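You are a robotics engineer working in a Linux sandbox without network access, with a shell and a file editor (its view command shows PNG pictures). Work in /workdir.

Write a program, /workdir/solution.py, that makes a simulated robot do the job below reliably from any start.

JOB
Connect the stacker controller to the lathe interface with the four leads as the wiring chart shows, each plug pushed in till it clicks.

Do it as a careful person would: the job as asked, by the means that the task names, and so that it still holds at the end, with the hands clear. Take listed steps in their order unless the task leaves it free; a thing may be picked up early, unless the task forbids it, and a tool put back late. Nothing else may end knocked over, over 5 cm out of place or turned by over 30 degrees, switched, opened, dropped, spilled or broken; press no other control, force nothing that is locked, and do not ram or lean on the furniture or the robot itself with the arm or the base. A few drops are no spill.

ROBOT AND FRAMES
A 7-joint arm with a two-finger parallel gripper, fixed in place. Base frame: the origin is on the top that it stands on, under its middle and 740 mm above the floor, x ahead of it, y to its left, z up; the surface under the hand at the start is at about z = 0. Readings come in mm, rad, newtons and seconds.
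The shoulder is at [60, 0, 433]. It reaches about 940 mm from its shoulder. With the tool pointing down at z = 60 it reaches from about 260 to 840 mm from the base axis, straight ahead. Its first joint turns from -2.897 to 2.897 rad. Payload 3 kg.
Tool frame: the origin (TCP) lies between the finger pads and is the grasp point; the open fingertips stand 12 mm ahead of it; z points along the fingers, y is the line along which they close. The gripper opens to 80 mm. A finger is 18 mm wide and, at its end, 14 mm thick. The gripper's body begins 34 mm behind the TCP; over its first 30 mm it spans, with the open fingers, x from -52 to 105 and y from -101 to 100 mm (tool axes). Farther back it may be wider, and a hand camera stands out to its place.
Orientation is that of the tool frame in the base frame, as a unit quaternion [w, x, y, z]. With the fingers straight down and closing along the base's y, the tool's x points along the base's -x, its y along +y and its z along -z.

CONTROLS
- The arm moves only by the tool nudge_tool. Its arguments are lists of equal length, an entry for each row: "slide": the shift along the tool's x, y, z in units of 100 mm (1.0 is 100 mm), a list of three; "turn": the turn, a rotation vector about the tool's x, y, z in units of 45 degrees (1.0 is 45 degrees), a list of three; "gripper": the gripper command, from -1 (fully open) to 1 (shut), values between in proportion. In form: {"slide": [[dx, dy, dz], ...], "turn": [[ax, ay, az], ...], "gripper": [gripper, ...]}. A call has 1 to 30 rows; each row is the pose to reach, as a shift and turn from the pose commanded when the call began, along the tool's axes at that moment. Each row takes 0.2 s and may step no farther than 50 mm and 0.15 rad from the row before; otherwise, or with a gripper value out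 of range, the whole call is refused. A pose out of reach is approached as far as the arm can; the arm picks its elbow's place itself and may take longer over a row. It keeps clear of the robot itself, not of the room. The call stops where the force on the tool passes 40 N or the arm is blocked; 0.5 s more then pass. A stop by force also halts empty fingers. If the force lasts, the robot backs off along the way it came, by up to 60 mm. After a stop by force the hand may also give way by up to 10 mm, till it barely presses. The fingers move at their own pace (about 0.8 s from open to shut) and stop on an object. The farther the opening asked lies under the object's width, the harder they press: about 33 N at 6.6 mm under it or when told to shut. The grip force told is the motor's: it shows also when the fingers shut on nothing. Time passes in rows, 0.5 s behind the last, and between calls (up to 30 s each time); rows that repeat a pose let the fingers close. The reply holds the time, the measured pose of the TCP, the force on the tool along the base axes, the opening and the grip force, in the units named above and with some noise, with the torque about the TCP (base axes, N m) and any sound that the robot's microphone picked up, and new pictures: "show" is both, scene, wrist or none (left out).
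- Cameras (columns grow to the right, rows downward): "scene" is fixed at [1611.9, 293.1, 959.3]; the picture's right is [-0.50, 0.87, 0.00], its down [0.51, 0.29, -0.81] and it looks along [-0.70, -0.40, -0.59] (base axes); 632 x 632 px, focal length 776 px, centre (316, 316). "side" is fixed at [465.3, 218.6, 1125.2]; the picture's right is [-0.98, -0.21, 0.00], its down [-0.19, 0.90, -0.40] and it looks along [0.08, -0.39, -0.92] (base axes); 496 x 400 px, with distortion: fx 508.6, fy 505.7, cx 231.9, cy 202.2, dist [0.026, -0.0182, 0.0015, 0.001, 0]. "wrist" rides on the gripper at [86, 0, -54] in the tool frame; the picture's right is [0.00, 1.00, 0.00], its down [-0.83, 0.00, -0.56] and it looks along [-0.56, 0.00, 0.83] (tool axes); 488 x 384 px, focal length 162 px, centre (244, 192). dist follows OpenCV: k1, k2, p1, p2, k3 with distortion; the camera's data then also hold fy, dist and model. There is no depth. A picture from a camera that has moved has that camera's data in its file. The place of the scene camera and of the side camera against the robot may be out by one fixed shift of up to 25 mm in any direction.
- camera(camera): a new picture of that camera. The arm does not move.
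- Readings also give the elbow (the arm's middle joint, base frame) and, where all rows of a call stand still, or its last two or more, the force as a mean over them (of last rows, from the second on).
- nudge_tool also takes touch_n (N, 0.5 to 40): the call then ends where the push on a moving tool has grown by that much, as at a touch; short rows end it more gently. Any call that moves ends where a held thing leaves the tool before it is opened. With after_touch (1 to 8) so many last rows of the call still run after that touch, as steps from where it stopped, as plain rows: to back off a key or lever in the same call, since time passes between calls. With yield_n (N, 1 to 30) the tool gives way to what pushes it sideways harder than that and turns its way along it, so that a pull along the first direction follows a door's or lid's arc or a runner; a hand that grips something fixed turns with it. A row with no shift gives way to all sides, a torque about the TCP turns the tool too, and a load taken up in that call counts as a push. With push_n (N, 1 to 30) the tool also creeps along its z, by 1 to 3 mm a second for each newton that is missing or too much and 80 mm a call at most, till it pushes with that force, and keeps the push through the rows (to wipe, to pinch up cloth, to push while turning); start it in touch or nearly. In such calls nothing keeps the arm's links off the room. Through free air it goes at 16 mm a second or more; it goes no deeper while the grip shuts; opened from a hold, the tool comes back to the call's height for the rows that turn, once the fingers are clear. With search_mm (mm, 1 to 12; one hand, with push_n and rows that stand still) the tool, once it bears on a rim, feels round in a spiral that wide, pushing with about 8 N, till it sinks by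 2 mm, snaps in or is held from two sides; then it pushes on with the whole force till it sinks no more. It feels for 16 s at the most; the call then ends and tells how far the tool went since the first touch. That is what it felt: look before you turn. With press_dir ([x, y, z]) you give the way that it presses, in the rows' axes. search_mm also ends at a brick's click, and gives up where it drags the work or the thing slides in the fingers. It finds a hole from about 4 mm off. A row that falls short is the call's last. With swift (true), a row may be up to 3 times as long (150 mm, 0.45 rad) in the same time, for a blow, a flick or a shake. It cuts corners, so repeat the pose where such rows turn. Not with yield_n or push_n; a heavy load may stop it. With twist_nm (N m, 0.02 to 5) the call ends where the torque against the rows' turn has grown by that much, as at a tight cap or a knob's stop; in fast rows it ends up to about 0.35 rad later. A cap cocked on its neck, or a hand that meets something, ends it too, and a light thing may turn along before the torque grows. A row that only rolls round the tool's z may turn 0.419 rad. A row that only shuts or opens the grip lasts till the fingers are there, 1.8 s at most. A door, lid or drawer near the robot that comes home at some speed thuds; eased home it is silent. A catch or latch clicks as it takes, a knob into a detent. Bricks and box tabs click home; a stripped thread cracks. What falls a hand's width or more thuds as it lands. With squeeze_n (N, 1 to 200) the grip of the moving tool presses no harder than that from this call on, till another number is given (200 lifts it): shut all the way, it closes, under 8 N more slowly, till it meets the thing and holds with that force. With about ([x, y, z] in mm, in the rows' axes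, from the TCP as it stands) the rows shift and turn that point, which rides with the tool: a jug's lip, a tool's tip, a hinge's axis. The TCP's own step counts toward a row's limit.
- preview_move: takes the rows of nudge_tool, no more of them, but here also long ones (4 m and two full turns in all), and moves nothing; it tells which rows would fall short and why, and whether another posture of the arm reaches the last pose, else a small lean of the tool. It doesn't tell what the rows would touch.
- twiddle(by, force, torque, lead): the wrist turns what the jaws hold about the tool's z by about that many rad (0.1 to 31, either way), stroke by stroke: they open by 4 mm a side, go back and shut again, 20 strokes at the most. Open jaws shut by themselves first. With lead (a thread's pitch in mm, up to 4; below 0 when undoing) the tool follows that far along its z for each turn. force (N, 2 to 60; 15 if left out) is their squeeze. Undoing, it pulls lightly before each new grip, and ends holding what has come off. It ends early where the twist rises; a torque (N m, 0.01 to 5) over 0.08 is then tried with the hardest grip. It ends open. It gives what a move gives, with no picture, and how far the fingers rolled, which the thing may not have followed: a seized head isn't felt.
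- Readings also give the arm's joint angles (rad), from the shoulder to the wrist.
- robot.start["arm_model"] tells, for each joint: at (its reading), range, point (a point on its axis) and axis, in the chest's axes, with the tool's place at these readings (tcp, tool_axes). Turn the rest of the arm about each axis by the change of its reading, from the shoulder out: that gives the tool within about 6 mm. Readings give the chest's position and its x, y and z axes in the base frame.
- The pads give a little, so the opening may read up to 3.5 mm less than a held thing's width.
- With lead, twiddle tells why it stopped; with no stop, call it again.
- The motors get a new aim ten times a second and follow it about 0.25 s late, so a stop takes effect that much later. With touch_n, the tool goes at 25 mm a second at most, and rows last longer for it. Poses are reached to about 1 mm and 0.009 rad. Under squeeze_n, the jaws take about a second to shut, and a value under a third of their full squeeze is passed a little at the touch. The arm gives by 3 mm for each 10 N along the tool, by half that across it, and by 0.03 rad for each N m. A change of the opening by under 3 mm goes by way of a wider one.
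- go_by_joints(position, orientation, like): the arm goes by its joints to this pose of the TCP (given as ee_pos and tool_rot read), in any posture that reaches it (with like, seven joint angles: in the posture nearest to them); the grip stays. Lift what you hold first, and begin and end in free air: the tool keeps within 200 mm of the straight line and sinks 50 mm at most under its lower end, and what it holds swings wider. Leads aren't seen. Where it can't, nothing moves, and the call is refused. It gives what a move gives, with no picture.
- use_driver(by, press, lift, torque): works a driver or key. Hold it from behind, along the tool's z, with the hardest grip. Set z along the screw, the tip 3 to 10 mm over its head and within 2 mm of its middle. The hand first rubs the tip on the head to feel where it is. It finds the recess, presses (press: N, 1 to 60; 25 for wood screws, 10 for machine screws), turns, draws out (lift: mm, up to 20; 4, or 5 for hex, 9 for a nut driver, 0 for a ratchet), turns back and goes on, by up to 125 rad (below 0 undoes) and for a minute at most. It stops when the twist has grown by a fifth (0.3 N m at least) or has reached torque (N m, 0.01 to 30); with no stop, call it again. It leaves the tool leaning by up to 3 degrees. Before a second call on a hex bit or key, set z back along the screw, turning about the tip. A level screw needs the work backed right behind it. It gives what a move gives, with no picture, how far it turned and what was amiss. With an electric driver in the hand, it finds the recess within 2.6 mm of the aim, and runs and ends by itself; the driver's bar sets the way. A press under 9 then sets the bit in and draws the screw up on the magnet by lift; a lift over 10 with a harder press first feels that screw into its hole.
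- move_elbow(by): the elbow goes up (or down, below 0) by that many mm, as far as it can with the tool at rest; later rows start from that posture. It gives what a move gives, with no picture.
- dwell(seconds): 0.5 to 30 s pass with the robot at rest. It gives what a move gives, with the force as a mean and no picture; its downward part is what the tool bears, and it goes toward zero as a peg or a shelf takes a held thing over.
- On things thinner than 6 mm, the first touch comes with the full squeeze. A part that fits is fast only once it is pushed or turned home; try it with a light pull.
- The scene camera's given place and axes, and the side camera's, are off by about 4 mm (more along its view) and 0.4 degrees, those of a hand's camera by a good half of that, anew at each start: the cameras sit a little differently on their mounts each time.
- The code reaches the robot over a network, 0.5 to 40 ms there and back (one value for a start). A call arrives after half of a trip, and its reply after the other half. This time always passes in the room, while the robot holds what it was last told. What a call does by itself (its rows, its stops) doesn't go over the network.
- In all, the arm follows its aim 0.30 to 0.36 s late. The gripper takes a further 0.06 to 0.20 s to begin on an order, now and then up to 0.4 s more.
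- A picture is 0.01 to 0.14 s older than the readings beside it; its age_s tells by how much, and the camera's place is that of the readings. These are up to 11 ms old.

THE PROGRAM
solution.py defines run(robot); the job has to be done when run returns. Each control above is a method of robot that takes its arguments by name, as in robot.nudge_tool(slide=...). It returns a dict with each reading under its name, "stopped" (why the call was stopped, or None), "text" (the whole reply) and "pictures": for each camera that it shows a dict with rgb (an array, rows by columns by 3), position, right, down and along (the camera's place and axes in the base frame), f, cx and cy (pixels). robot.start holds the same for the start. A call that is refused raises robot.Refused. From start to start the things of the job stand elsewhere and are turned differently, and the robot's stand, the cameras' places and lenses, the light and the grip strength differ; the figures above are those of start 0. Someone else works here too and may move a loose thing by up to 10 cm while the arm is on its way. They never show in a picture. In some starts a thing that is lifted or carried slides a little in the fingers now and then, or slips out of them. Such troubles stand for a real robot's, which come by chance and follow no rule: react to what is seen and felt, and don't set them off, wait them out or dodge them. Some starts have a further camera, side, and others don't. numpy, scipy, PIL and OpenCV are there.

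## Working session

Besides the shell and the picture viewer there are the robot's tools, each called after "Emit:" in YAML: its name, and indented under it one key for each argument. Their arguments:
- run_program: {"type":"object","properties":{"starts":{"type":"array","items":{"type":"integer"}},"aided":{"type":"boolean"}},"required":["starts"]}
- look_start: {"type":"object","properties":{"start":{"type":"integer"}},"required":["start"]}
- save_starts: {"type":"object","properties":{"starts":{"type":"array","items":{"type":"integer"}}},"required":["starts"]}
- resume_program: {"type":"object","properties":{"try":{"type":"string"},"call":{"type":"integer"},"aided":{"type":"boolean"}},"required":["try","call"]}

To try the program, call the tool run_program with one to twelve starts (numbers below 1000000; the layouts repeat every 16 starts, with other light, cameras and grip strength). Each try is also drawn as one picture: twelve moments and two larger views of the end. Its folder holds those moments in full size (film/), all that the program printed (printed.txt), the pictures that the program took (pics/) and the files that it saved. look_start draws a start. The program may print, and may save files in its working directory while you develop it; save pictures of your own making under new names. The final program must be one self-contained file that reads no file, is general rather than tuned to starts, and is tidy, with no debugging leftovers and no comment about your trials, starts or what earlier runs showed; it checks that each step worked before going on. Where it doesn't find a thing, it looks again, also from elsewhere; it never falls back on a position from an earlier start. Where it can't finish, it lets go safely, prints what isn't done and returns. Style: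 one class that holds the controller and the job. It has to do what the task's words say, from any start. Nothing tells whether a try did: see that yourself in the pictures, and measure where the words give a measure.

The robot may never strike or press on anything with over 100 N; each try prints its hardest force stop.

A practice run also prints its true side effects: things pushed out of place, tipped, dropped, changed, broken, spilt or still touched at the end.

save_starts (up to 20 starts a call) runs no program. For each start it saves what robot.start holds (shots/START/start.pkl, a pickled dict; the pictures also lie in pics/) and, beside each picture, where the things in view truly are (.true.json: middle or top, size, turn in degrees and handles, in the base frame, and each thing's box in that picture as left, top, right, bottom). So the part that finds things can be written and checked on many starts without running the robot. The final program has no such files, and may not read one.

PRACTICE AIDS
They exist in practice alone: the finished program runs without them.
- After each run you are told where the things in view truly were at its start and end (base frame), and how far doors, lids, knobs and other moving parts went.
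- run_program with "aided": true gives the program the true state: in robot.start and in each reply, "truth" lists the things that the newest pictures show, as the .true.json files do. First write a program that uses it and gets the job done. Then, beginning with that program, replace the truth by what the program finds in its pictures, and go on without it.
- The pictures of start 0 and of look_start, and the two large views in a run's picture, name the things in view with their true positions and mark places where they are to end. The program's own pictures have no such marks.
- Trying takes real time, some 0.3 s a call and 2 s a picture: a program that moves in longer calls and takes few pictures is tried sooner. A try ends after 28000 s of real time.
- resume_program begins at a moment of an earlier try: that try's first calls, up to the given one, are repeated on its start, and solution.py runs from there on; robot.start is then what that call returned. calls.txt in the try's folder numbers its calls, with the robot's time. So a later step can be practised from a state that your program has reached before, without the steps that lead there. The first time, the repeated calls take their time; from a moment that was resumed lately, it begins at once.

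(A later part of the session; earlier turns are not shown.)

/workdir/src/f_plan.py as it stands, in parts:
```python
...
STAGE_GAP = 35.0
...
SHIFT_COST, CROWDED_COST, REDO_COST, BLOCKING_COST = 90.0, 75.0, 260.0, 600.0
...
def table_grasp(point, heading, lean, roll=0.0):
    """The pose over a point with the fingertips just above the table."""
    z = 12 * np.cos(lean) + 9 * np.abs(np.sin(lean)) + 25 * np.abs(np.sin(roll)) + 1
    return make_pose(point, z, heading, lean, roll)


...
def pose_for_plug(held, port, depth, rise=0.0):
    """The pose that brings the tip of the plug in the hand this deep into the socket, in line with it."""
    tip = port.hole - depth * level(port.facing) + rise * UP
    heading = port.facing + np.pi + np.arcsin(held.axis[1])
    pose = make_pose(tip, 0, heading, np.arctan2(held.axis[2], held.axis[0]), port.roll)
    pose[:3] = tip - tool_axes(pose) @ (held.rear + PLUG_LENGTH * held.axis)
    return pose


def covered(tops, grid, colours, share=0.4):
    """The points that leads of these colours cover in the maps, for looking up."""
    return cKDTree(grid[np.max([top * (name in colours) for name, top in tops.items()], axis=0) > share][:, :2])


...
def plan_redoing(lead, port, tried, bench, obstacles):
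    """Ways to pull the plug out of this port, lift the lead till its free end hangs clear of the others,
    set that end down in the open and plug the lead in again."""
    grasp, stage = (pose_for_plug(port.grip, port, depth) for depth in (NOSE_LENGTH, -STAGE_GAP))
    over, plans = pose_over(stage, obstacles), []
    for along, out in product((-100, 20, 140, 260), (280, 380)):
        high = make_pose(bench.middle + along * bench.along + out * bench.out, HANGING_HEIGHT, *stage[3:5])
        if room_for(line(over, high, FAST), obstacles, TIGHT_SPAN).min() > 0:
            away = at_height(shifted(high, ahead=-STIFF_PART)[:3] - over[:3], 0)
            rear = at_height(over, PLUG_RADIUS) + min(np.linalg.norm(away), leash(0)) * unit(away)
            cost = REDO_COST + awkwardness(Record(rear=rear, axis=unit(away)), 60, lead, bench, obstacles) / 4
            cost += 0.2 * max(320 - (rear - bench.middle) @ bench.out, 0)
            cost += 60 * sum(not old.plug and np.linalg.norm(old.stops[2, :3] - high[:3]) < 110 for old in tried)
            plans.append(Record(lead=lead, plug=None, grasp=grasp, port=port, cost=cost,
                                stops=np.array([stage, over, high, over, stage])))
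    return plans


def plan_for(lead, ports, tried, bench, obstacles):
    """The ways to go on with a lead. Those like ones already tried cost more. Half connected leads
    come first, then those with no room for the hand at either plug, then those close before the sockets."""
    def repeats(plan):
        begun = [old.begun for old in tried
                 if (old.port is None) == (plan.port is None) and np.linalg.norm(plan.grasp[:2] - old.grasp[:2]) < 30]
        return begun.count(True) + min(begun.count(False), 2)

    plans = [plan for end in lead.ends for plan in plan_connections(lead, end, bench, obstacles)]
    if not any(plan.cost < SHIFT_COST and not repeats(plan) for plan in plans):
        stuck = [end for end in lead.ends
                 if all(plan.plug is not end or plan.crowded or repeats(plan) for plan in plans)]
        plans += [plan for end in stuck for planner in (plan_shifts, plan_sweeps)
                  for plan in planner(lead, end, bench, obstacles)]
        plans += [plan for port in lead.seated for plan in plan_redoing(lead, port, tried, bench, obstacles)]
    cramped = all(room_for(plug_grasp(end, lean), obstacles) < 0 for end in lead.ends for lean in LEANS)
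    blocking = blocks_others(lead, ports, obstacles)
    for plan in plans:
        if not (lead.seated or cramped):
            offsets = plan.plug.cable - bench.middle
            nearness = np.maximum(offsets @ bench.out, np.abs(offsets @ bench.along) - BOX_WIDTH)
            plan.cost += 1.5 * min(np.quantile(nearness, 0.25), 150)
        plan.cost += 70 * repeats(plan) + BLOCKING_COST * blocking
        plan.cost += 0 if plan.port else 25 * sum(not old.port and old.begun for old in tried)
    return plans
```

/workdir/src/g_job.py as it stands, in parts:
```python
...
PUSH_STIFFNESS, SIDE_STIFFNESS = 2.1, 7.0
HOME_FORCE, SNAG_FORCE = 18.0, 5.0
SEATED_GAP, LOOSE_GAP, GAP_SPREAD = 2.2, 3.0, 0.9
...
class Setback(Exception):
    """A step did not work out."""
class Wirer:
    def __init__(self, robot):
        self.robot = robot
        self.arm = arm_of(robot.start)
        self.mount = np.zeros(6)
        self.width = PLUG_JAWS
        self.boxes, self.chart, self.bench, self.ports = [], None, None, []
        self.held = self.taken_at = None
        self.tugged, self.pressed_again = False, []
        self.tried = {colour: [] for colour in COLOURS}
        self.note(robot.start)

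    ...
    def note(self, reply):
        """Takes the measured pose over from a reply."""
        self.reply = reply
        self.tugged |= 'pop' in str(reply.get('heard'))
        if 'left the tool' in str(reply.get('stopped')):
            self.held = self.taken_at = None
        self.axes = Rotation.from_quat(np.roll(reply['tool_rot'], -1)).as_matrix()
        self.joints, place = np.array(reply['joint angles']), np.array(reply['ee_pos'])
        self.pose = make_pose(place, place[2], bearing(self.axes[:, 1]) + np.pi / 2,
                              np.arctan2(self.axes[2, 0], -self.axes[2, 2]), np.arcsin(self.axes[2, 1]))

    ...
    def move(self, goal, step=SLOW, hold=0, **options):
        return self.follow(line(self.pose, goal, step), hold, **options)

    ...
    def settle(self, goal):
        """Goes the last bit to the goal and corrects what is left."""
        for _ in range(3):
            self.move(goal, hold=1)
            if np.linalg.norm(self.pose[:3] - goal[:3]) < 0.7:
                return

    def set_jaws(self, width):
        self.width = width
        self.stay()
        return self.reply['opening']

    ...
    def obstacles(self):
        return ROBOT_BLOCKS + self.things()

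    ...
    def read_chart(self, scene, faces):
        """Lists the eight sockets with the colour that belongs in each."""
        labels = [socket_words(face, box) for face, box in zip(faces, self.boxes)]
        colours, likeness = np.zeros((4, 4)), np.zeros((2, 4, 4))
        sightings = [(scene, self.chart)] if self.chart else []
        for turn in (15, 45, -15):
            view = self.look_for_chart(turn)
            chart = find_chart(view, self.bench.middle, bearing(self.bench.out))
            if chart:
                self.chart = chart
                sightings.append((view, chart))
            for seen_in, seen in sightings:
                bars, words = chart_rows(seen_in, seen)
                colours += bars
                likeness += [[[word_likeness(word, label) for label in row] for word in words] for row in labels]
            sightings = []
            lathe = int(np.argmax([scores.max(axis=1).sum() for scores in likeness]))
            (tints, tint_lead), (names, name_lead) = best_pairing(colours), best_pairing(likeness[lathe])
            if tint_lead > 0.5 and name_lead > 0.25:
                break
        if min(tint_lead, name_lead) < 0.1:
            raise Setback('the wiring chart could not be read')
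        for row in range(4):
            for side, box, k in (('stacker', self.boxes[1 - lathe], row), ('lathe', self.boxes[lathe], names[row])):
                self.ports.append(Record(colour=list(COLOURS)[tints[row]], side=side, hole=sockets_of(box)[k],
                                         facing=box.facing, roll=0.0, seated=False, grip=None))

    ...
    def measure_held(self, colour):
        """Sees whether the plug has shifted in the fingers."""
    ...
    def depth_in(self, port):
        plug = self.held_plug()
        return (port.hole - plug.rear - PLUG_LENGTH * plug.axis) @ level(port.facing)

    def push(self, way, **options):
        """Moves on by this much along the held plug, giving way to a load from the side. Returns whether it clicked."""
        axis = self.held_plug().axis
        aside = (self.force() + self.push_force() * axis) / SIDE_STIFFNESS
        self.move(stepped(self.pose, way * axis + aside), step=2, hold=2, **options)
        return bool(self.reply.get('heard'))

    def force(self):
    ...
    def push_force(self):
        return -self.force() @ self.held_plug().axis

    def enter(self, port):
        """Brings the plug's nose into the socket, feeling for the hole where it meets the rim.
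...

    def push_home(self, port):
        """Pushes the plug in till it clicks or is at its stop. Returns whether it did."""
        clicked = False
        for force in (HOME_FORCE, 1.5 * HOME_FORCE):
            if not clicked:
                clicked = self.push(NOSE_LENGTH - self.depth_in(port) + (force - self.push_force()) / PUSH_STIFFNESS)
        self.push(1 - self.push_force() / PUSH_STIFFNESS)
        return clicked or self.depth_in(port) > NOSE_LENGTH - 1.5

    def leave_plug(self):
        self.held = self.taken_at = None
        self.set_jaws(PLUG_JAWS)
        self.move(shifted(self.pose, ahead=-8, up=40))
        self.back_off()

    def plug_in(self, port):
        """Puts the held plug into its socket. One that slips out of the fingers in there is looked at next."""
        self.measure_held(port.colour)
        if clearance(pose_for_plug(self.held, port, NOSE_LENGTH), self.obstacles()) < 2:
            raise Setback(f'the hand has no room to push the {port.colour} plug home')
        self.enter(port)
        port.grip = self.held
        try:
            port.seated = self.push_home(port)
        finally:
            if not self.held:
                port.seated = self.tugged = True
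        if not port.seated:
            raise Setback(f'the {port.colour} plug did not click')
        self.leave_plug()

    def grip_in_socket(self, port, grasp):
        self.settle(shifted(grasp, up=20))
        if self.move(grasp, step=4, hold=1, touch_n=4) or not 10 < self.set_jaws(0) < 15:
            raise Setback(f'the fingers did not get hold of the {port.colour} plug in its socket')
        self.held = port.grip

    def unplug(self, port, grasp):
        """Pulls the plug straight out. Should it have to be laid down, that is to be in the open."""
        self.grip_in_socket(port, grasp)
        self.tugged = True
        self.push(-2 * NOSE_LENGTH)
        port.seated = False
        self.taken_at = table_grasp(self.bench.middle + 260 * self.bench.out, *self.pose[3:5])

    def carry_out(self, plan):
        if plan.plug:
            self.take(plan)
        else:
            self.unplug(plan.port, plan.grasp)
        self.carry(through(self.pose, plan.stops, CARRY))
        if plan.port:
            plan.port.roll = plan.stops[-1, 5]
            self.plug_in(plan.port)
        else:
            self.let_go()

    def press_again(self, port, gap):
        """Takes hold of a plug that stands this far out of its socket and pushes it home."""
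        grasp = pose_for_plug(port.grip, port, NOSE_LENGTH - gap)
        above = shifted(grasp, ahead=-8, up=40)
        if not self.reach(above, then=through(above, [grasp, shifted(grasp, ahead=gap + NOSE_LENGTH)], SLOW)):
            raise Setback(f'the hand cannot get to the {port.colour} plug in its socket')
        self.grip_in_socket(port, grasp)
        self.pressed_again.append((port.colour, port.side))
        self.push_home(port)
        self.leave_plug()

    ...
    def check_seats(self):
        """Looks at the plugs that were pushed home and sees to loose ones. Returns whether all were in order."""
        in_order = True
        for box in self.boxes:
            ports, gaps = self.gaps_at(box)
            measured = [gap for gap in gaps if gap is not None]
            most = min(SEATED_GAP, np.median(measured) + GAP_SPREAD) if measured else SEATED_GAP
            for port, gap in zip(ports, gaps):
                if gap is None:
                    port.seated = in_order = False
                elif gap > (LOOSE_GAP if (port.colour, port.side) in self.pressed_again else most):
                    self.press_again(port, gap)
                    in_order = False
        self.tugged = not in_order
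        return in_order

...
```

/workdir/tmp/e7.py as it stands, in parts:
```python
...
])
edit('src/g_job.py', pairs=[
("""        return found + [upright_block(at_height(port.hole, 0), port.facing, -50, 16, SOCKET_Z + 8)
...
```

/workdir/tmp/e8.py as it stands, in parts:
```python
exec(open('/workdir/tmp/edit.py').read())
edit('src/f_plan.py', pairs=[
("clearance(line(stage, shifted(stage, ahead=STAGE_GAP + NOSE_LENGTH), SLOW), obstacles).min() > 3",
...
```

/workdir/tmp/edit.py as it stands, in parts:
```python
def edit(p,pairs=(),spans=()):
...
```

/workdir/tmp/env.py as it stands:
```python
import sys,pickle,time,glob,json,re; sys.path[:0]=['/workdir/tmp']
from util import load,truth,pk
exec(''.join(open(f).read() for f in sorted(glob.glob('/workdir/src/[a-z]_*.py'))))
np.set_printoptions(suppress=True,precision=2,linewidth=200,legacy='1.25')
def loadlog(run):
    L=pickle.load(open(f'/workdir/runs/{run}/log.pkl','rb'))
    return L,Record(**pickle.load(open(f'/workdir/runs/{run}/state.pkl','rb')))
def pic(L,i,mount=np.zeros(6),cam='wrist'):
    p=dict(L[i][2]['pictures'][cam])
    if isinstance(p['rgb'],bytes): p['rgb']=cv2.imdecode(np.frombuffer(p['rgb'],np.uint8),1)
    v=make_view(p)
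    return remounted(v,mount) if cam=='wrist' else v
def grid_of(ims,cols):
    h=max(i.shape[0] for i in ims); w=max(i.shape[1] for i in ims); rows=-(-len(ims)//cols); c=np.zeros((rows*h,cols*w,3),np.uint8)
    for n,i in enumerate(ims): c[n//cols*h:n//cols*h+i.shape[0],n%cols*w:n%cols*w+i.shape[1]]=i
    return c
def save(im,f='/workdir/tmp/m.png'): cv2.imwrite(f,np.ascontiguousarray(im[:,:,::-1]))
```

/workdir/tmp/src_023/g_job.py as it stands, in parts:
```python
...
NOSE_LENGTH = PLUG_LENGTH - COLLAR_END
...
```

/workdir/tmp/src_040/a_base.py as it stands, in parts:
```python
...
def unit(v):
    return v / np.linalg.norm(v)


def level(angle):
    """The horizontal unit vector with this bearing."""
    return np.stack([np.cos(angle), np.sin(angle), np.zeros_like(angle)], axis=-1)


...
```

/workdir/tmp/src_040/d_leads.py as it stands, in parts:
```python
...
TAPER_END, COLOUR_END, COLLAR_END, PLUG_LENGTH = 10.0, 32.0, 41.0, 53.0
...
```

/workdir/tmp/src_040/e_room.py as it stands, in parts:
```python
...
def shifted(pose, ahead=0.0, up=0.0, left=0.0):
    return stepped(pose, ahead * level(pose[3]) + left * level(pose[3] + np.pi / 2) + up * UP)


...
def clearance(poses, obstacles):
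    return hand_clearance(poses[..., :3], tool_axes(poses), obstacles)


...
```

Emit:
run_program:
  starts: [6,22,5,12,15,13]

```text
start 6: the program ran to its end; ended at 512 s after 198 calls; force stops 0; side effects: none; picture: runs/041_start6/film.png
truly, at the start (base frame, mm): yellow lead middle [569.0, -138.0, 3.0]; yellow plug middle [842.0, -194.0, 7.0], turned -95.0 degrees; yellow plug middle [294.0, -98.0, 7.0], turned -84.0 degrees; blue lead middle [458.0, 39.0, 3.0]; blue plug middle [743.0, 41.0, 7.0], turned -89.0 degrees; blue plug middle [174.0, 37.0, 7.0], turned -89.0 degrees; red lead middle [415.0, -152.0, 4.0]; red plug middle [698.0, -123.0, 7.0], turned -93.0 degrees; red plug middle [131.0, -171.0, 7.0], turned -82.0 degrees; green lead middle [472.0, -49.0, 3.0]; green plug middle [756.0, -56.0, 7.0], turned -90.0 degrees; green plug middle [187.0, -44.0, 7.0], turned -90.0 degrees
truly, at the end (base frame, mm): yellow lead middle [483.0, -111.0, 22.0]; yellow plug middle [660.0, -235.0, 50.0], turned -63.0 degrees; yellow plug middle [340.0, -235.0, 50.0], turned 168.0 degrees; blue lead middle [434.0, -121.0, 28.0]; blue plug middle [610.0, -235.0, 50.0], turned -36.0 degrees; blue plug middle [240.0, -235.0, 50.0], turned 0.0 degrees; red lead middle [445.0, -103.0, 26.0]; red plug middle [560.0, -235.0, 50.0], turned -33.0 degrees; red plug middle [390.0, -235.0, 50.0], turned -179.0 degrees; green lead middle [418.0, -94.0, 30.0]; green plug middle [510.0, -235.0, 50.0], turned -20.0 degrees; green plug middle [290.0, -235.0, 50.0], turned 180.0 degrees
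red stacker roll 0; red lathe roll 0; blue stacker roll 0; blue lathe roll 22; yellow stacker roll 0; yellow lathe roll 0; green stacker roll 0; green lathe roll 0; All four leads are connected as the chart shows.
steps 8
real 386 calls 198

start 22: the program ran to its end; ended at 518 s after 197 calls; force stops 0; side effects: none; picture: runs/041_start22/film.png
truly, at the start (base frame, mm): yellow lead middle [569.0, -138.0, 3.0]; yellow plug middle [842.0, -194.0, 7.0], turned -95.0 degrees; yellow plug middle [294.0, -98.0, 7.0], turned -84.0 degrees; blue lead middle [458.0, 39.0, 3.0]; blue plug middle [743.0, 41.0, 7.0], turned -89.0 degrees; blue plug middle [174.0, 37.0, 7.0], turned -89.0 degrees; red lead middle [415.0, -152.0, 4.0]; red plug middle [698.0, -123.0, 7.0], turned -93.0 degrees; red plug middle [131.0, -171.0, 7.0], turned -82.0 degrees; green lead middle [472.0, -49.0, 3.0]; green plug middle [756.0, -56.0, 7.0], turned -90.0 degrees; green plug middle [187.0, -44.0, 7.0], turned -90.0 degrees
truly, at the end (base frame, mm): yellow lead middle [484.0, -111.0, 23.0]; yellow plug middle [659.0, -235.0, 50.0], turned 65.0 degrees; yellow plug middle [340.0, -235.0, 50.0], turned 0.0 degrees; blue lead middle [435.0, -122.0, 28.0]; blue plug middle [610.0, -235.0, 50.0], turned -29.0 degrees; blue plug middle [240.0, -235.0, 50.0], turned 1.0 degrees; red lead middle [444.0, -103.0, 26.0]; red plug middle [560.0, -235.0, 50.0], turned 115.0 degrees; red plug middle [390.0, -234.0, 50.0], turned -115.0 degrees; green lead middle [401.0, -95.0, 25.0]; green plug middle [510.0, -235.0, 50.0], turned -116.0 degrees; green plug middle [289.0, -234.0, 50.0], turned 6.0 degrees
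red stacker roll 0; red lathe roll 0; blue stacker roll 0; blue lathe roll 22; yellow stacker roll 0; yellow lathe roll 0; green stacker roll 0; green lathe roll 0; All four leads are connected as the chart shows.
steps 8
real 395 calls 197

start 5: the program ran to its end; ended at 674 s after 241 calls; force stops 0; side effects: none; picture: runs/041_start5/film.png
truly, at the start (base frame, mm): yellow lead middle [350.0, -206.0, 3.0]; yellow plug middle [634.0, -190.0, 7.0], turned -86.0 degrees; yellow plug middle [66.0, -221.0, 7.0], turned -85.0 degrees; blue lead middle [572.0, -9.0, 3.0]; blue plug middle [855.0, 20.0, 7.0], turned -83.0 degrees; blue plug middle [289.0, -39.0, 7.0], turned -83.0 degrees; red lead middle [552.0, -238.0, 3.0]; red plug middle [836.0, -234.0, 7.0], turned -88.0 degrees; red plug middle [267.0, -242.0, 7.0], turned -88.0 degrees; green lead middle [554.0, -109.0, 3.0]; green plug middle [837.0, -82.0, 7.0], turned -83.0 degrees; green plug middle [270.0, -137.0, 7.0], turned -83.0 degrees
truly, at the end (base frame, mm): yellow lead middle [501.0, -156.0, 26.0]; yellow plug middle [660.0, -285.0, 50.0], turned -98.0 degrees; yellow plug middle [340.0, -285.0, 50.0], turned -74.0 degrees; blue lead middle [425.0, -168.0, 30.0]; blue plug middle [610.0, -285.0, 50.0], turned 5.0 degrees; blue plug middle [240.0, -285.0, 50.0], turned 1.0 degrees; red lead middle [467.0, -140.0, 20.0]; red plug middle [560.0, -285.0, 50.0], turned -31.0 degrees; red plug middle [390.0, -284.0, 50.0], turned -86.0 degrees; green lead middle [406.0, -146.0, 22.0]; green plug middle [510.0, -285.0, 50.0], turned -176.0 degrees; green plug middle [290.0, -285.0, 50.0], turned 145.0 degrees
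red stacker roll 0; red lathe roll 0; green lathe roll 0; green stacker roll 0; blue stacker roll 0; blue lathe roll 22; yellow stacker roll 0; Trying again: the fingers landed on something.
yellow lathe roll 0; All four leads are connected as the chart shows.
steps 11
real 523 calls 241

start 12: the program ran to its end; ended at 694 s after 224 calls; force stops 0; side effects: none; picture: runs/041_start12/film.png
truly, at the start (base frame, mm): yellow lead middle [509.0, -228.0, 4.0]; yellow plug middle [792.0, -219.0, 7.0], turned -85.0 degrees; yellow plug middle [226.0, -228.0, 7.0], turned -91.0 degrees; blue lead middle [399.0, -163.0, 6.0]; blue plug middle [680.0, -116.0, 7.0], turned -85.0 degrees; blue plug middle [117.0, -195.0, 7.0], turned 89.0 degrees; red lead middle [583.0, -224.0, 3.0]; red plug middle [856.0, -157.0, 7.0], turned -78.0 degrees; red plug middle [309.0, -279.0, 7.0], turned -87.0 degrees; green lead middle [419.0, -179.0, 3.0]; green plug middle [700.0, -167.0, 7.0], turned -78.0 degrees; green plug middle [139.0, -158.0, 7.0], turned -90.0 degrees
truly, at the end (base frame, mm): yellow lead middle [494.0, -208.0, 23.0]; yellow plug middle [660.0, -335.0, 50.0], turned -19.0 degrees; yellow plug middle [340.0, -335.0, 50.0], turned 0.0 degrees; blue lead middle [429.0, -217.0, 26.0]; blue plug middle [610.0, -334.0, 49.0], turned -180.0 degrees; blue plug middle [240.0, -335.0, 50.0], turned 179.0 degrees; red lead middle [454.0, -193.0, 19.0]; red plug middle [560.0, -335.0, 50.0], turned -26.0 degrees; red plug middle [390.0, -334.0, 49.0], turned 175.0 degrees; green lead middle [411.0, -193.0, 26.0]; green plug middle [510.0, -335.0, 50.0], turned -42.0 degrees; green plug middle [290.0, -335.0, 50.0], turned -179.0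 degrees
red stacker roll 0; red lathe roll 0; blue stacker roll 0; Trying again: the fingers landed on something.
blue lathe roll 22; yellow lathe roll 0; yellow stacker roll 0; green stacker roll 0; green lathe roll 0; All four leads are connected as the chart shows.
steps 10
real 623 calls 224

start 15: the program ran to its end; ended at 659 s after 270 calls; force stops 0; side effects: none; picture: runs/041_start15/film.png
truly, at the start (base frame, mm): yellow lead middle [470.0, 103.0, 3.0]; yellow plug middle [682.0, 294.0, 7.0], turned -48.0 degrees; yellow plug middle [257.0, -86.0, 7.0], turned -47.0 degrees; blue lead middle [505.0, 281.0, 6.0]; blue plug middle [729.0, 452.0, 7.0], turned 121.0 degrees; blue plug middle [261.0, 145.0, 7.0], turned -78.0 degrees; red lead middle [575.0, 216.0, 3.0]; red plug middle [788.0, 405.0, 7.0], turned -47.0 degrees; red plug middle [362.0, 27.0, 7.0], turned -45.0 degrees; green lead middle [397.0, 238.0, 3.0]; green plug middle [599.0, 437.0, 7.0], turned -49.0 degrees; green plug middle [186.0, 50.0, 7.0], turned -58.0 degrees
truly, at the end (base frame, mm): yellow lead middle [470.0, 103.0, 3.0]; yellow plug middle [682.0, 294.0, 7.0], turned -47.0 degrees; yellow plug middle [257.0, -86.0, 7.0], turned -47.0 degrees; blue lead middle [420.0, 185.0, 27.0]; blue plug middle [632.0, 230.0, 50.0], turned -101.0 degrees; blue plug middle [371.0, -31.0, 50.0], turned 42.0 degrees; red lead middle [417.0, 200.0, 22.0]; red plug middle [597.0, 195.0, 49.0], turned -43.0 degrees; red plug middle [473.0, 78.0, 48.0], turned -134.0 degrees; green lead middle [388.0, 183.0, 25.0]; green plug middle [562.0, 160.0, 50.0], turned -103.0 degrees; green plug middle [406.0, 4.0, 50.0], turned 98.0 degrees
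red stacker roll 0; red lathe roll 0; blue stacker roll 0; blue lathe roll 22; green stacker roll 0; green lathe roll 0; Trying again: none of the free plugs can be got hold of.
Trying again: none of the free plugs can be got hold of.
Trying again: none of the free plugs can be got hold of.
Trying again: none of the free plugs can be got hold of.
Trying again: none of the free plugs can be got hold of.
Trying again: none of the free plugs can be got hold of.
Trying again: none of the free plugs can be got hold of.
Trying again: none of the free plugs can be got hold of.
Trying again: none of the free plugs can be got hold of.
Trying again: none of the free plugs can be got hold of.
Trying again: none of the free plugs can be got hold of.
Trying again: none of the free plugs can be got hold of.
Trying again: none of the free plugs can be got hold of.
Trying again: none of the free plugs can be got hold of.
Trying again: none of the free plugs can be got hold of.
Trying again: none of the free plugs can be got hold of.
Trying again: none of the free plugs can be got hold of.
Trying again: none of the free plugs can be got hold of.
Trying again: none of the free plugs can be got hold of.
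Trying again: none of the free plugs can be got hold of.
Trying again: none of the free plugs can be got hold of.
Trying again: none of the free plugs can be got hold of.
Trying again: none of the free plugs can be got hold of.
Trying again: none of the free plugs can be got hold of.
Trying again: none of the free plugs can be got hold of.
Not done: the yellow lead at the stacker, the yellow lead at the lathe.
steps 32
real 487 calls 270

start 13: the program ran to its end; ended at 890 s after 318 calls; force stops 0; side effects: none; picture: runs/041_start13/film.png
truly, at the start (base frame, mm): yellow lead middle [367.0, -250.0, 3.0]; yellow plug middle [648.0, -206.0, 7.0], turned -80.0 degrees; yellow plug middle [85.0, -293.0, 7.0], turned -80.0 degrees; blue lead middle [552.0, -188.0, 3.0]; blue plug middle [832.0, -149.0, 7.0], turned -84.0 degrees; blue plug middle [274.0, -236.0, 7.0], turned -84.0 degrees; red lead middle [534.0, -283.0, 3.0]; red plug middle [815.0, -244.0, 7.0], turned -81.0 degrees; red plug middle [252.0, -322.0, 7.0], turned -81.0 degrees; green lead middle [520.0, -184.0, 4.0]; green plug middle [804.0, -200.0, 7.0], turned -91.0 degrees; green plug middle [238.0, -173.0, 7.0], turned -89.0 degrees
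truly, at the end (base frame, mm): yellow lead middle [500.0, -205.0, 28.0]; yellow plug middle [660.0, -335.0, 50.0], turned -24.0 degrees; yellow plug middle [340.0, -335.0, 50.0], turned -46.0 degrees; blue lead middle [428.0, -220.0, 24.0]; blue plug middle [610.0, -335.0, 50.0], turned -17.0 degrees; blue plug middle [240.0, -334.0, 50.0], turned -177.0 degrees; red lead middle [456.0, -197.0, 21.0]; red plug middle [560.0, -335.0, 50.0], turned -42.0 degrees; red plug middle [390.0, -335.0, 50.0], turned 68.0 degrees; green lead middle [412.0, -194.0, 22.0]; green plug middle [510.0, -335.0, 50.0], turned -82.0 degrees; green plug middle [290.0, -335.0, 50.0], turned 129.0 degrees
red stacker roll 0; red lathe roll 0; Trying again: the red plug did not click.
red lathe roll 0; green lathe roll 0; green stacker roll 0; blue stacker roll 0; blue lathe roll 22; yellow stacker roll 0; Trying again: the fingers landed on something.
yellow lathe roll 0; All four leads are connected as the chart shows.
steps 13
real 735 calls 318
```

```bash
cd /workdir && python3 tmp/maps.py 041_start15:0:8; grep -E "@ PLAN|! plan|snap|pop|gap_at" runs/041_start15/log.txt | cut -c1-170; python3 tmp/why.py 041_start15 7; n=$(grep -n "did not click" runs/041_start13/log.txt | head -1 | cut -d: -f1); sed -n "$((n-32)),$((n+1))p" runs/041_start13/log.txt | cut -c1-200
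```

```text
@ PLAN 1 red stacker cost 175 [784.8 400.6  16.  397.5  35.    0. ] top 440
   #39 nudge 8  t 140.9 [592.8, 199.4, 58.6] F [-9.4, 6.6, 0.8] w 12.9 j [ 0.1  0.8  0.3  2.  -1.6  0.8 -0.6] snap 
@ PLAN 3 red lathe cost 97 [376.8 228.2  15.7 277.5  25.    0. ] top 119
@ PLAN 5 blue stacker cost 212 [722.5 462.9  15.7 397.5  25.    0. ] top 119
   #85 nudge 11  t 265.2 [628.6, 234.6, 59.7] F [-15.5, 4.9, 0.5] w 13.1 j [ 0.1  0.9  0.4  1.8 -1.3  0.7 -0.9] snap 
@ PLAN 7 blue shift cost 121 [257.3 151.3  16.  223.5  35.    0. ] top 81
@ PLAN 9 blue lathe cost 8 [292.4 185.7  15.7 247.5  25.    0. ] top 118
   #120 nudge 8  t 359.2 [368.1, -22.6, 59.8] F [-9.9, 9.6, 1.7] w 12.9 j [-0.2  0.5  0.2  2.6 -1.7  0.7 -0.8] snap 
@ PLAN 11 green stacker cost 268 [596.7 436.   15.7 397.5  25.    0. ] top 440
   #144 nudge 10  t 452.0 [557.3, 164.4, 60.4] F [-15.9, 9.5, 2.7] w 13.0 j [ 0.5  0.7 -0.2  2.2 -1.2  0.3 -0.8] snap 
@ PLAN 13 green lathe cost 11 [258.3 324.3  15.7 255.   25.    0. ] top 110
   #164 nudge 10  t 502.8 [400.7, 9.3, 60.6] F [-15.4, 13.3, 0.8] w 13.0 j [ 0.4  0.6 -0.3  2.5 -2.4  0.3  0.2] snap 
yellow [((-302, 58), 180, True, 27, [2, 55, 58, -10, 78, 58]), ((214, 26), 0, True, 27, [-38, 29, 58, -42, 29, 58])]
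    S 148 (-321, 58) lean 0 -> (-374, 5) roll 0 78 [-1.1  0.6  0.3  2.7 -2.3  0.2  0.8]
    S 160 (-321, 58) lean 0 -> (-374, 5) roll 10 82 [-1.2  0.6  0.3  2.8 -1.8  0.2  0.1]
    S 196 (-262, 56) lean 25 -> (-340, -21) roll 0 81 None
= fit_plug {rear=[ 548.1 -171.1    7. ] axis=<-101.5,0.0>} (0.1s)
   #65 nudge 3  t 179.8 [544.4, -188.2, 37.8] F [-0.3, 1.0, -0.2] w 21.9 j [-0.2  0.8 -0.1  2.1 -1.1  0.4 -0.7]  
   #66 nudge 2  t 180.9 [545.4, -190.1, 37.6] F [-0.1, 0.5, 0.3] w 21.9 j [-0.2  0.8 -0.1  2.1 -1.1  0.4 -0.7]  
   #67 nudge 2  t 181.9 [543.8, -190.1, 36.6] F [-0.4, -0.9, 0.3] w 21.9 j [-0.2  0.8 -0.1  2.1 -1.1  0.4 -0.7]  
   #68 nudge 12 {'touch_n': 3} t 185.0 [543.3, -189.9, 21.0] F [0.7, 0.0, 0.8] w 21.9 j [-0.2  0.8 -0.1  2.1 -1.1  0.4 -0.7]  
   #69 nudge 3  t 186.7 [543.2, -190.0, 20.9] F [-0.1, 0.4, -0.6] w 13.1 j [-0.2  0.8 -0.1  2.1 -1.1  0.4 -0.7]  
   #70 nudge 15 {'touch_n': 5.0} t 199.6 [390.4, -281.8, 56.5] F [0.4, 0.4, 0.1] w 13.1 j [-0.4  0.7 -0.3  2.3 -2.   0.2 -0.2]  
   #71 camera pic 71
= fit_plug {rear=[ 390.4 -261.9   42.5] axis=<-89.8,0.3>} (0.0s)
  HELD tip [33.11, 0.04, -13.73] rear [-19.89, 0.05, -14.0]
> enter
   #72 nudge 4  t 201.1 [390.8, -308.9, 65.1] F [0.0, 1.1, -0.1] w 13.1 j [-0.4  0.7 -0.3  2.3 -1.9  0.1 -0.4]  
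   #73 nudge 2  t 202.2 [390.1, -307.9, 64.0] F [0.7, -0.8, 0.0] w 13.1 j [-0.4  0.7 -0.3  2.3 -1.9  0.2 -0.3]  
= push_force -0.80 (0.0s)
   #74 nudge 10 {'touch_n': 10} t 204.8 [390.0, -321.2, 65.2] F [-0.6, 3.8, 0.4] w 13.1 j [-0.5  0.7 -0.3  2.3 -1.9  0.1 -0.4]  
= depth_in 2.82 (0.0s)
= depth_in 2.82 (0.0s)
= depth_in 2.82 (0.0s)
> push_home
= depth_in 2.82 (0.0s)
= push_force 3.35 (0.0s)
= push_force 3.35 (0.0s)
   #75 nudge 11  t 207.7 [390.0, -326.6, 64.6] F [-3.7, 28.9, 5.0] w 13.1 j [-0.5  0.7 -0.3  2.2 -1.9  0.1 -0.4]  
= depth_in 7.99 (0.0s)
= push_force 29.83 (0.0s)
= push_force 29.83 (0.0s)
   #76 nudge 4  t 209.1 [389.9, -328.4, 64.2] F [-4.1, 28.8, 1.8] w 13.1 j [-0.5  0.7 -0.4  2.2 -1.9  0.1 -0.4]  
= push_force 29.39 (0.0s)
= push_force 29.39 (0.0s)
   #77 nudge 9  t 211.6 [390.0, -328.7, 63.8] F [2.2, 1.7, -6.3] w 13.1 j [-0.5  0.7 -0.3  2.2 -1.9  0.1 -0.4] snap 
= depth_in 10.28 (0.0s)
= push_home False (0.0s)
! plan the red plug did not click
> recover
```

View /workdir/tmp/m.png

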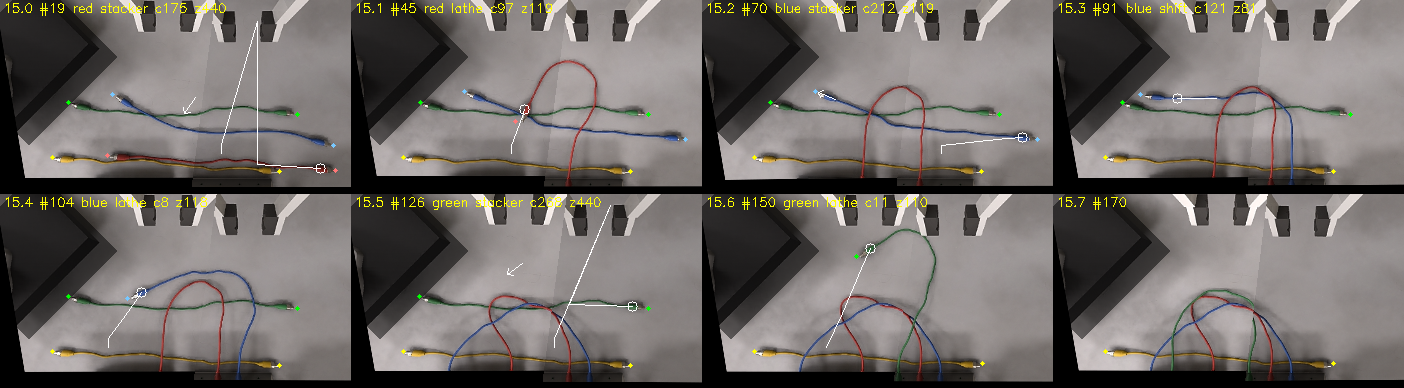

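```bash
cd /workdir && n=$(grep -n "@ PLAN 3 red" runs/041_start15/log.txt | head -1 | cut -d: -f1); sed -n "$((n+3)),$((n+34))p" runs/041_start15/log.txt | cut -c1-170; cat > tmp/ph.py <<'E'
exec(open('/workdir/tmp/env.py').read())
# every insertion: how low the plug was held, the highest force, and whether it clicked
rows=[]
for d in sorted(glob.glob('/workdir/runs/03[2489]_start*')+glob.glob('/workdir/runs/04*_start*')):
    t=open(d+'/log.txt').read()
    for m in re.finditer(r'HELD tip \[([^\]]*)\] rear \[([^\]]*)\]\n> enter(.*?)> push_home(.*?)= push_home (\w+)',t,re.S):
        if 'HELD' in m[3]: continue
        F=[np.linalg.norm(eval(x)) for x in re.findall(r' F (\[[^\]]*\])',m[4])]
        rows.append((d[-12:],eval(m[1])[2],max(F),len(F),'snap' in m[4]+m[3],m[5]))
low=[r for r in rows if r[1]<-11.5]; hi=[r for r in rows if r[1]>=-11.5]
for name,R in (('low',low),('normal',hi)): print(name,len(R),'no snap',sum(not r[4] for r in R),'second push',sum(r[3]>2 for r in R),'F',np.percentile([r[2] for r in R],[50,90,100]))
for r in rows:
    if not r[4] or r[3]>2: print(r)
E
python3 tmp/ph.py
```

```text
= fit_plug {rear=[370.6 254.8   7. ] axis=<-69.9,0.0>} (0.2s)
   #50 nudge 4  t 167.5 [377.0, 236.6, 38.2] F [0.2, 0.2, 0.0] w 21.9 j [ 0.2  0.7  0.4  2.4 -1.3  0.7 -0.1]  
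   #51 nudge 2  t 168.7 [376.8, 236.6, 37.0] F [0.2, 0.2, -0.4] w 21.9 j [ 0.2  0.7  0.4  2.4 -1.3  0.7 -0.1]  
   #52 nudge 13 {'touch_n': 3} t 172.0 [377.4, 235.9, 20.5] F [0.1, 0.7, -0.4] w 21.9 j [ 0.2  0.8  0.4  2.3 -1.4  0.7 -0.1]  
   #53 nudge 3  t 173.4 [377.4, 235.9, 20.6] F [1.1, -0.3, 0.6] w 13.3 j [ 0.2  0.8  0.4  2.3 -1.4  0.7 -0.1]  
   #54 nudge 15 {'touch_n': 5.0} t 184.2 [438.1, 114.1, 59.6] F [-1.0, 0.1, -0.6] w 13.3 j [-0.1  0.6  0.3  2.5 -1.8  0.6 -0.3]  
   #55 camera pic 55
= fit_plug {rear=[422.7 129.8  46.1] axis=<-45.3,-0.3>} (0.1s)
  HELD tip [30.98, 0.09, -13.75] rear [-22.02, 0.02, -13.5]
> enter
   #56 nudge 5  t 185.9 [460.3, 93.7, 63.7] F [-0.3, 0.0, -0.3] w 13.3 j [-0.1  0.6  0.3  2.4 -1.9  0.5 -0.4]  
   #57 nudge 2  t 187.0 [459.5, 93.6, 63.5] F [0.5, 1.0, -0.5] w 13.3 j [-0.1  0.6  0.3  2.4 -1.9  0.5 -0.4]  
= push_force 0.35 (0.0s)
   #58 nudge 10 {'touch_n': 10} t 188.8 [463.1, 90.6, 62.1] F [-1.1, 0.4, -1.4] w 13.2 j [-0.1  0.6  0.3  2.4 -1.9  0.5 -0.4]  stopped in row 7: the force on the tool cha
= depth_in -5.54 (0.0s)
= depth_in -5.54 (0.0s)
= depth_in 0.06 (0.0s)
= push_force 1.06 (0.0s)
   #59 nudge 9  t 191.3 [454.4, 98.7, 61.8] F [-0.2, 0.0, -0.1] w 13.2 j [-0.1  0.6  0.3  2.4 -1.9  0.5 -0.4]  
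   #60 nudge 3  t 192.6 [455.5, 96.8, 52.2] F [-0.1, 0.0, 0.9] w 13.2 j [-0.1  0.6  0.3  2.4 -1.9  0.5 -0.4]  
= push_force 0.06 (0.0s)
   #61 nudge 10 {'touch_n': 10} t 195.2 [463.2, 88.9, 51.5] F [-5.3, 5.3, -2.2] w 13.2 j [-0.1  0.6  0.3  2.4 -1.9  0.5 -0.4]  
= depth_in 1.35 (0.0s)
= depth_in 1.35 (0.0s)
   #62 nudge 3 {'push_n': 9, 'search_mm': 5, 'press_dir': [0.9058201659665643, -0.0011701090025092336, 0.423660781490603]} t 209.0 [464.8, 85.6, 53.7] F [0.3, 1.4, -0.1] 
= depth_in 4.82 (0.0s)
> push_home
= depth_in 4.82 (0.0s)
= push_force 7.98 (0.0s)
= push_force 7.98 (0.0s)
   #63 nudge 8  t 211.2 [466.3, 84.6, 54.2] F [-16.4, 14.4, 2.3] w 12.7 j [-0.1  0.6  0.3  2.4 -1.9  0.5 -0.4]  
= depth_in 6.55 (0.0s)
low 69 no snap 3 second push 7 F [20.35 24.04 39.41]
normal 472 no snap 1 second push 25 F [19.82 23.33 34.73]
('/032_start40', -10.04, 31.511743842573992, 3, True, 'True')
('/032_start40', -10.02, 31.470780098370618, 3, True, 'True')
('/032_start47', -13.09, 29.077138786338658, 3, True, 'True')
('/032_start52', -9.12, 34.0038233144451, 3, False, 'False')
('/032_start55', -9.37, 30.02282465058876, 3, True, 'True')
('/032_start60', -13.5, 17.107600650003494, 41, True, 'True')
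('/032_start61', -9.89, 26.08505319143513, 3, True, 'True')
('/034_start62', -9.15, 24.599999999999998, 3, True, 'True')
('/034_start63', -9.95, 27.725439581727105, 3, True, 'True')
('/034_start64', -9.61, 34.726358864701034, 3, True, 'True')
('/034_start64', -10.87, 26.234709832586294, 3, True, 'True')
('/034_start67', -9.33, 28.622368874710563, 3, True, 'True')
('/034_start67', -9.66, 28.861739379323623, 3, True, 'True')
('/034_start67', -9.97, 29.77952316609519, 3, True, 'True')
('/034_start68', -9.49, 29.28429613291055, 3, True, 'True')
('/034_start69', -16.9, 39.408247867673595, 3, False, 'False')
('/034_start73', -9.85, 28.04086303950005, 3, True, 'True')
('/038_start74', -9.96, 25.418497201841024, 3, True, 'True')
('/038_start75', -14.3, 23.049078072669193, 3, False, 'True')
('/038_start85', -10.02, 17.877639665235453, 3, True, 'True')
('/038_start85', -9.37, 26.368731482572308, 3, True, 'True')
('/039_start86', -8.99, 24.373346097735535, 3, True, 'True')
('/039_start88', -9.53, 28.725250216490718, 3, True, 'True')
('/039_start92', -10.24, 27.999642854865133, 3, True, 'True')
('/039_start92', -9.7, 27.37042199163177, 3, True, 'True')
('/039_start95', -13.3, 28.670193581488075, 3, True, 'True')
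('/039_start96', -9.65, 27.457057380571577, 3, True, 'True')
('/039_start97', -9.05, 30.832774769715424, 3, True, 'True')
('040_start105', -9.58, 26.734621747838514, 3, True, 'True')
('/041_start13', -13.73, 29.56179967458003, 3, True, 'False')
('/041_start15', -13.75, 25.46409236552522, 3, False, 'True')
('s/041_start5', -10.47, 26.100766272276374, 3, True, 'True')
```

```bash
cd /workdir && cat > tmp/e9.py <<'E'
exec(open('/workdir/tmp/edit.py').read())
edit('src/f_plan.py', pairs=[
("np.arctan2(held.axis[2], held.axis[0]), port.roll)", "np.arctan2(held.axis[2], held.axis[0]), port.stage[5])"),
("""def covered(tops""", '''def socket_grasp(port, gap):
    """The pose that holds a plug standing this far out of its socket."""
    return shifted(port.stage, ahead=STAGE_GAP + NOSE_LENGTH - gap)


def covered(tops'''),
("""    grasp, stage = (pose_for_plug(port.grip, port, depth) for depth in (NOSE_LENGTH, -STAGE_GAP))
""", """    grasp, stage = socket_grasp(port, 0), port.stage
"""),
("""        plan.cost += 70 * repeats(plan) + BLOCKING_COST * blocking
        plan.cost += 0 if plan.port else 25 * sum(not old.port and old.begun for old in tried)
""", """        plan.cost += 70 * repeats(plan)
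        plan.cost += BLOCKING_COST * blocking if plan.port else 25 * sum(not old.port and old.begun for old in tried)
"""),
('''    """The ways to go on with a lead. Those like ones already tried cost more. Half connected leads
    come first, then those with no room for the hand at either plug, then those close before the sockets."""
''','''    """The ways to go on with a lead. Those like ones already tried cost more. Half connected leads
    come first, then those with no room for the hand at either plug, then those close before the sockets;
    last come those whose plugs would bar another socket."""
''')])
edit('src/g_job.py', pairs=[
("        self.tugged, self.pressed_again = False, []\n", "        self.clicked, self.tugged, self.pressed_again = False, False, []\n"),
("""        self.tugged |= 'pop' in str(reply.get('heard'))
""", """        self.clicked |= any(sound in str(reply.get('heard')) for sound in ('snap', 'click'))
        self.tugged |= 'pop' in str(reply.get('heard'))
"""),
("facing=box.facing, roll=0.0, seated=False, grip=None))", "facing=box.facing, stage=None, seated=False, clicked=False))"),
('''giving way to a load from the side. Returns whether it clicked."""''', '''giving way to a load from the side."""'''),
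("""        return bool(self.reply.get('heard'))
""", ""),
("            plan.port.roll = plan.stops[-1, 5]\n", "            plan.port.stage = plan.stops[-1]\n"),
("""                elif gap > (LOOSE_GAP if (port.colour, port.side) in self.pressed_again else most):
""", """                elif gap > LOOSE_GAP or (id(port) not in self.pressed_again and (gap > most or not port.clicked)):
"""),
], spans=[
("    def push_home(self, port):", "    def leave_plug(self):", '''    def push_home(self, port):
        """Pushes the plug in till it clicks, harder if it doesn't at first, and eases off."""
        for force in (HOME_FORCE, 1.5 * HOME_FORCE):
            if not self.clicked:
                self.push(NOSE_LENGTH - self.depth_in(port) + (force - self.push_force()) / PUSH_STIFFNESS)
        self.push(1 - self.push_force() / PUSH_STIFFNESS)
        port.clicked |= self.clicked

'''),
("    def plug_in(self, port):", "    def carry_out(self, plan):", '''    def plug_in(self, port):
        """Puts the held plug into its socket. One that stays in there without a click is looked at next."""
        self.measure_held(port.colour)
        if clearance(pose_for_plug(self.held, port, NOSE_LENGTH), self.obstacles()) < 2:
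            raise Setback(f'the hand has no room to push the {port.colour} plug home')
        self.clicked = port.clicked = False
        self.enter(port)
        try:
            self.push_home(port)
        finally:
            port.seated = port.clicked or not self.held or self.depth_in(port) > NOSE_LENGTH / 2
            self.tugged |= not port.clicked
        if not port.seated:
            raise Setback(f'the {port.colour} plug jammed in its socket')
        self.leave_plug()

    def grip_in_socket(self, port, gap):
        grasp, out = socket_grasp(port, gap), level(port.facing)
        self.settle(shifted(grasp, up=20))
        if self.move(grasp, step=4, hold=1, touch_n=4) or not 10 < self.set_jaws(0) < 15:
            raise Setback(f'the fingers did not get hold of the {port.colour} plug in its socket')
        rear, axis = (port.hole + (COLLAR_END + gap) * out - self.pose[:3]) @ self.axes, -out @ self.axes
        self.held = Record(rear=rear * [1, 0, 1], axis=unit(axis * [1, 0, 1]))

    def unplug(self, port):
        """Pulls the plug straight out. Should it have to be laid down, that is to be in the open."""
        self.grip_in_socket(port, 0)
        self.tugged = True
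        self.push(-2 * NOSE_LENGTH)
        port.seated = False
        self.taken_at = table_grasp(self.bench.middle + 260 * self.bench.out, *self.pose[3:5])

'''),
])
edit('src/g_job.py', pairs=[
("self.unplug(plan.port, plan.grasp)", "self.unplug(plan.port)"),
("        grasp = pose_for_plug(port.grip, port, NOSE_LENGTH - gap)\n", "        grasp = socket_grasp(port, gap)\n"),
("""        self.grip_in_socket(port, grasp)
        self.pressed_again.append((port.colour, port.side))
""", """        self.grip_in_socket(port, gap)
        self.pressed_again.append(id(port))
        self.clicked = False
"""),
])
E
python3 tmp/e9.py; grep -n "port.grip\|port.roll\|\.clicked\|pressed_again" src/*.py; sed -n '/def take/,/def carry(/p' src/g_job.py | tail -8
```

```text
src/g_job.py:28:        self.clicked, self.tugged, self.pressed_again = False, False, []
src/g_job.py:37:        self.clicked |= any(sound in str(reply.get('heard')) for sound in ('snap', 'click'))
src/g_job.py:469:            if not self.clicked:
src/g_job.py:472:        port.clicked |= self.clicked
src/g_job.py:485:        self.clicked = port.clicked = False
src/g_job.py:490:            port.seated = port.clicked or not self.held or self.depth_in(port) > NOSE_LENGTH / 2
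src/g_job.py:491:            self.tugged |= not port.clicked
src/g_job.py:531:        self.pressed_again.append(id(port))
src/g_job.py:532:        self.clicked = False
src/g_job.py:574:                elif gap > LOOSE_GAP or (id(port) not in self.pressed_again and (gap > most or not port.clicked)):
src/g_job.py:590:        self.pressed_again.clear()
        if plan.jaws and not least < self.set_jaws(0) < most:
            raise Setback(f'the fingers did not get hold of the {plan.lead.colour} lead')
        self.taken_at = self.pose
        if plug:
            rear, axis = (plug.rear - self.pose[:3]) @ self.axes, plug.axis @ self.axes
            self.held = Record(rear=rear * [1, 0, 1], axis=unit(axis * [1, 0, 1]))

    def carry(self, rows):
```

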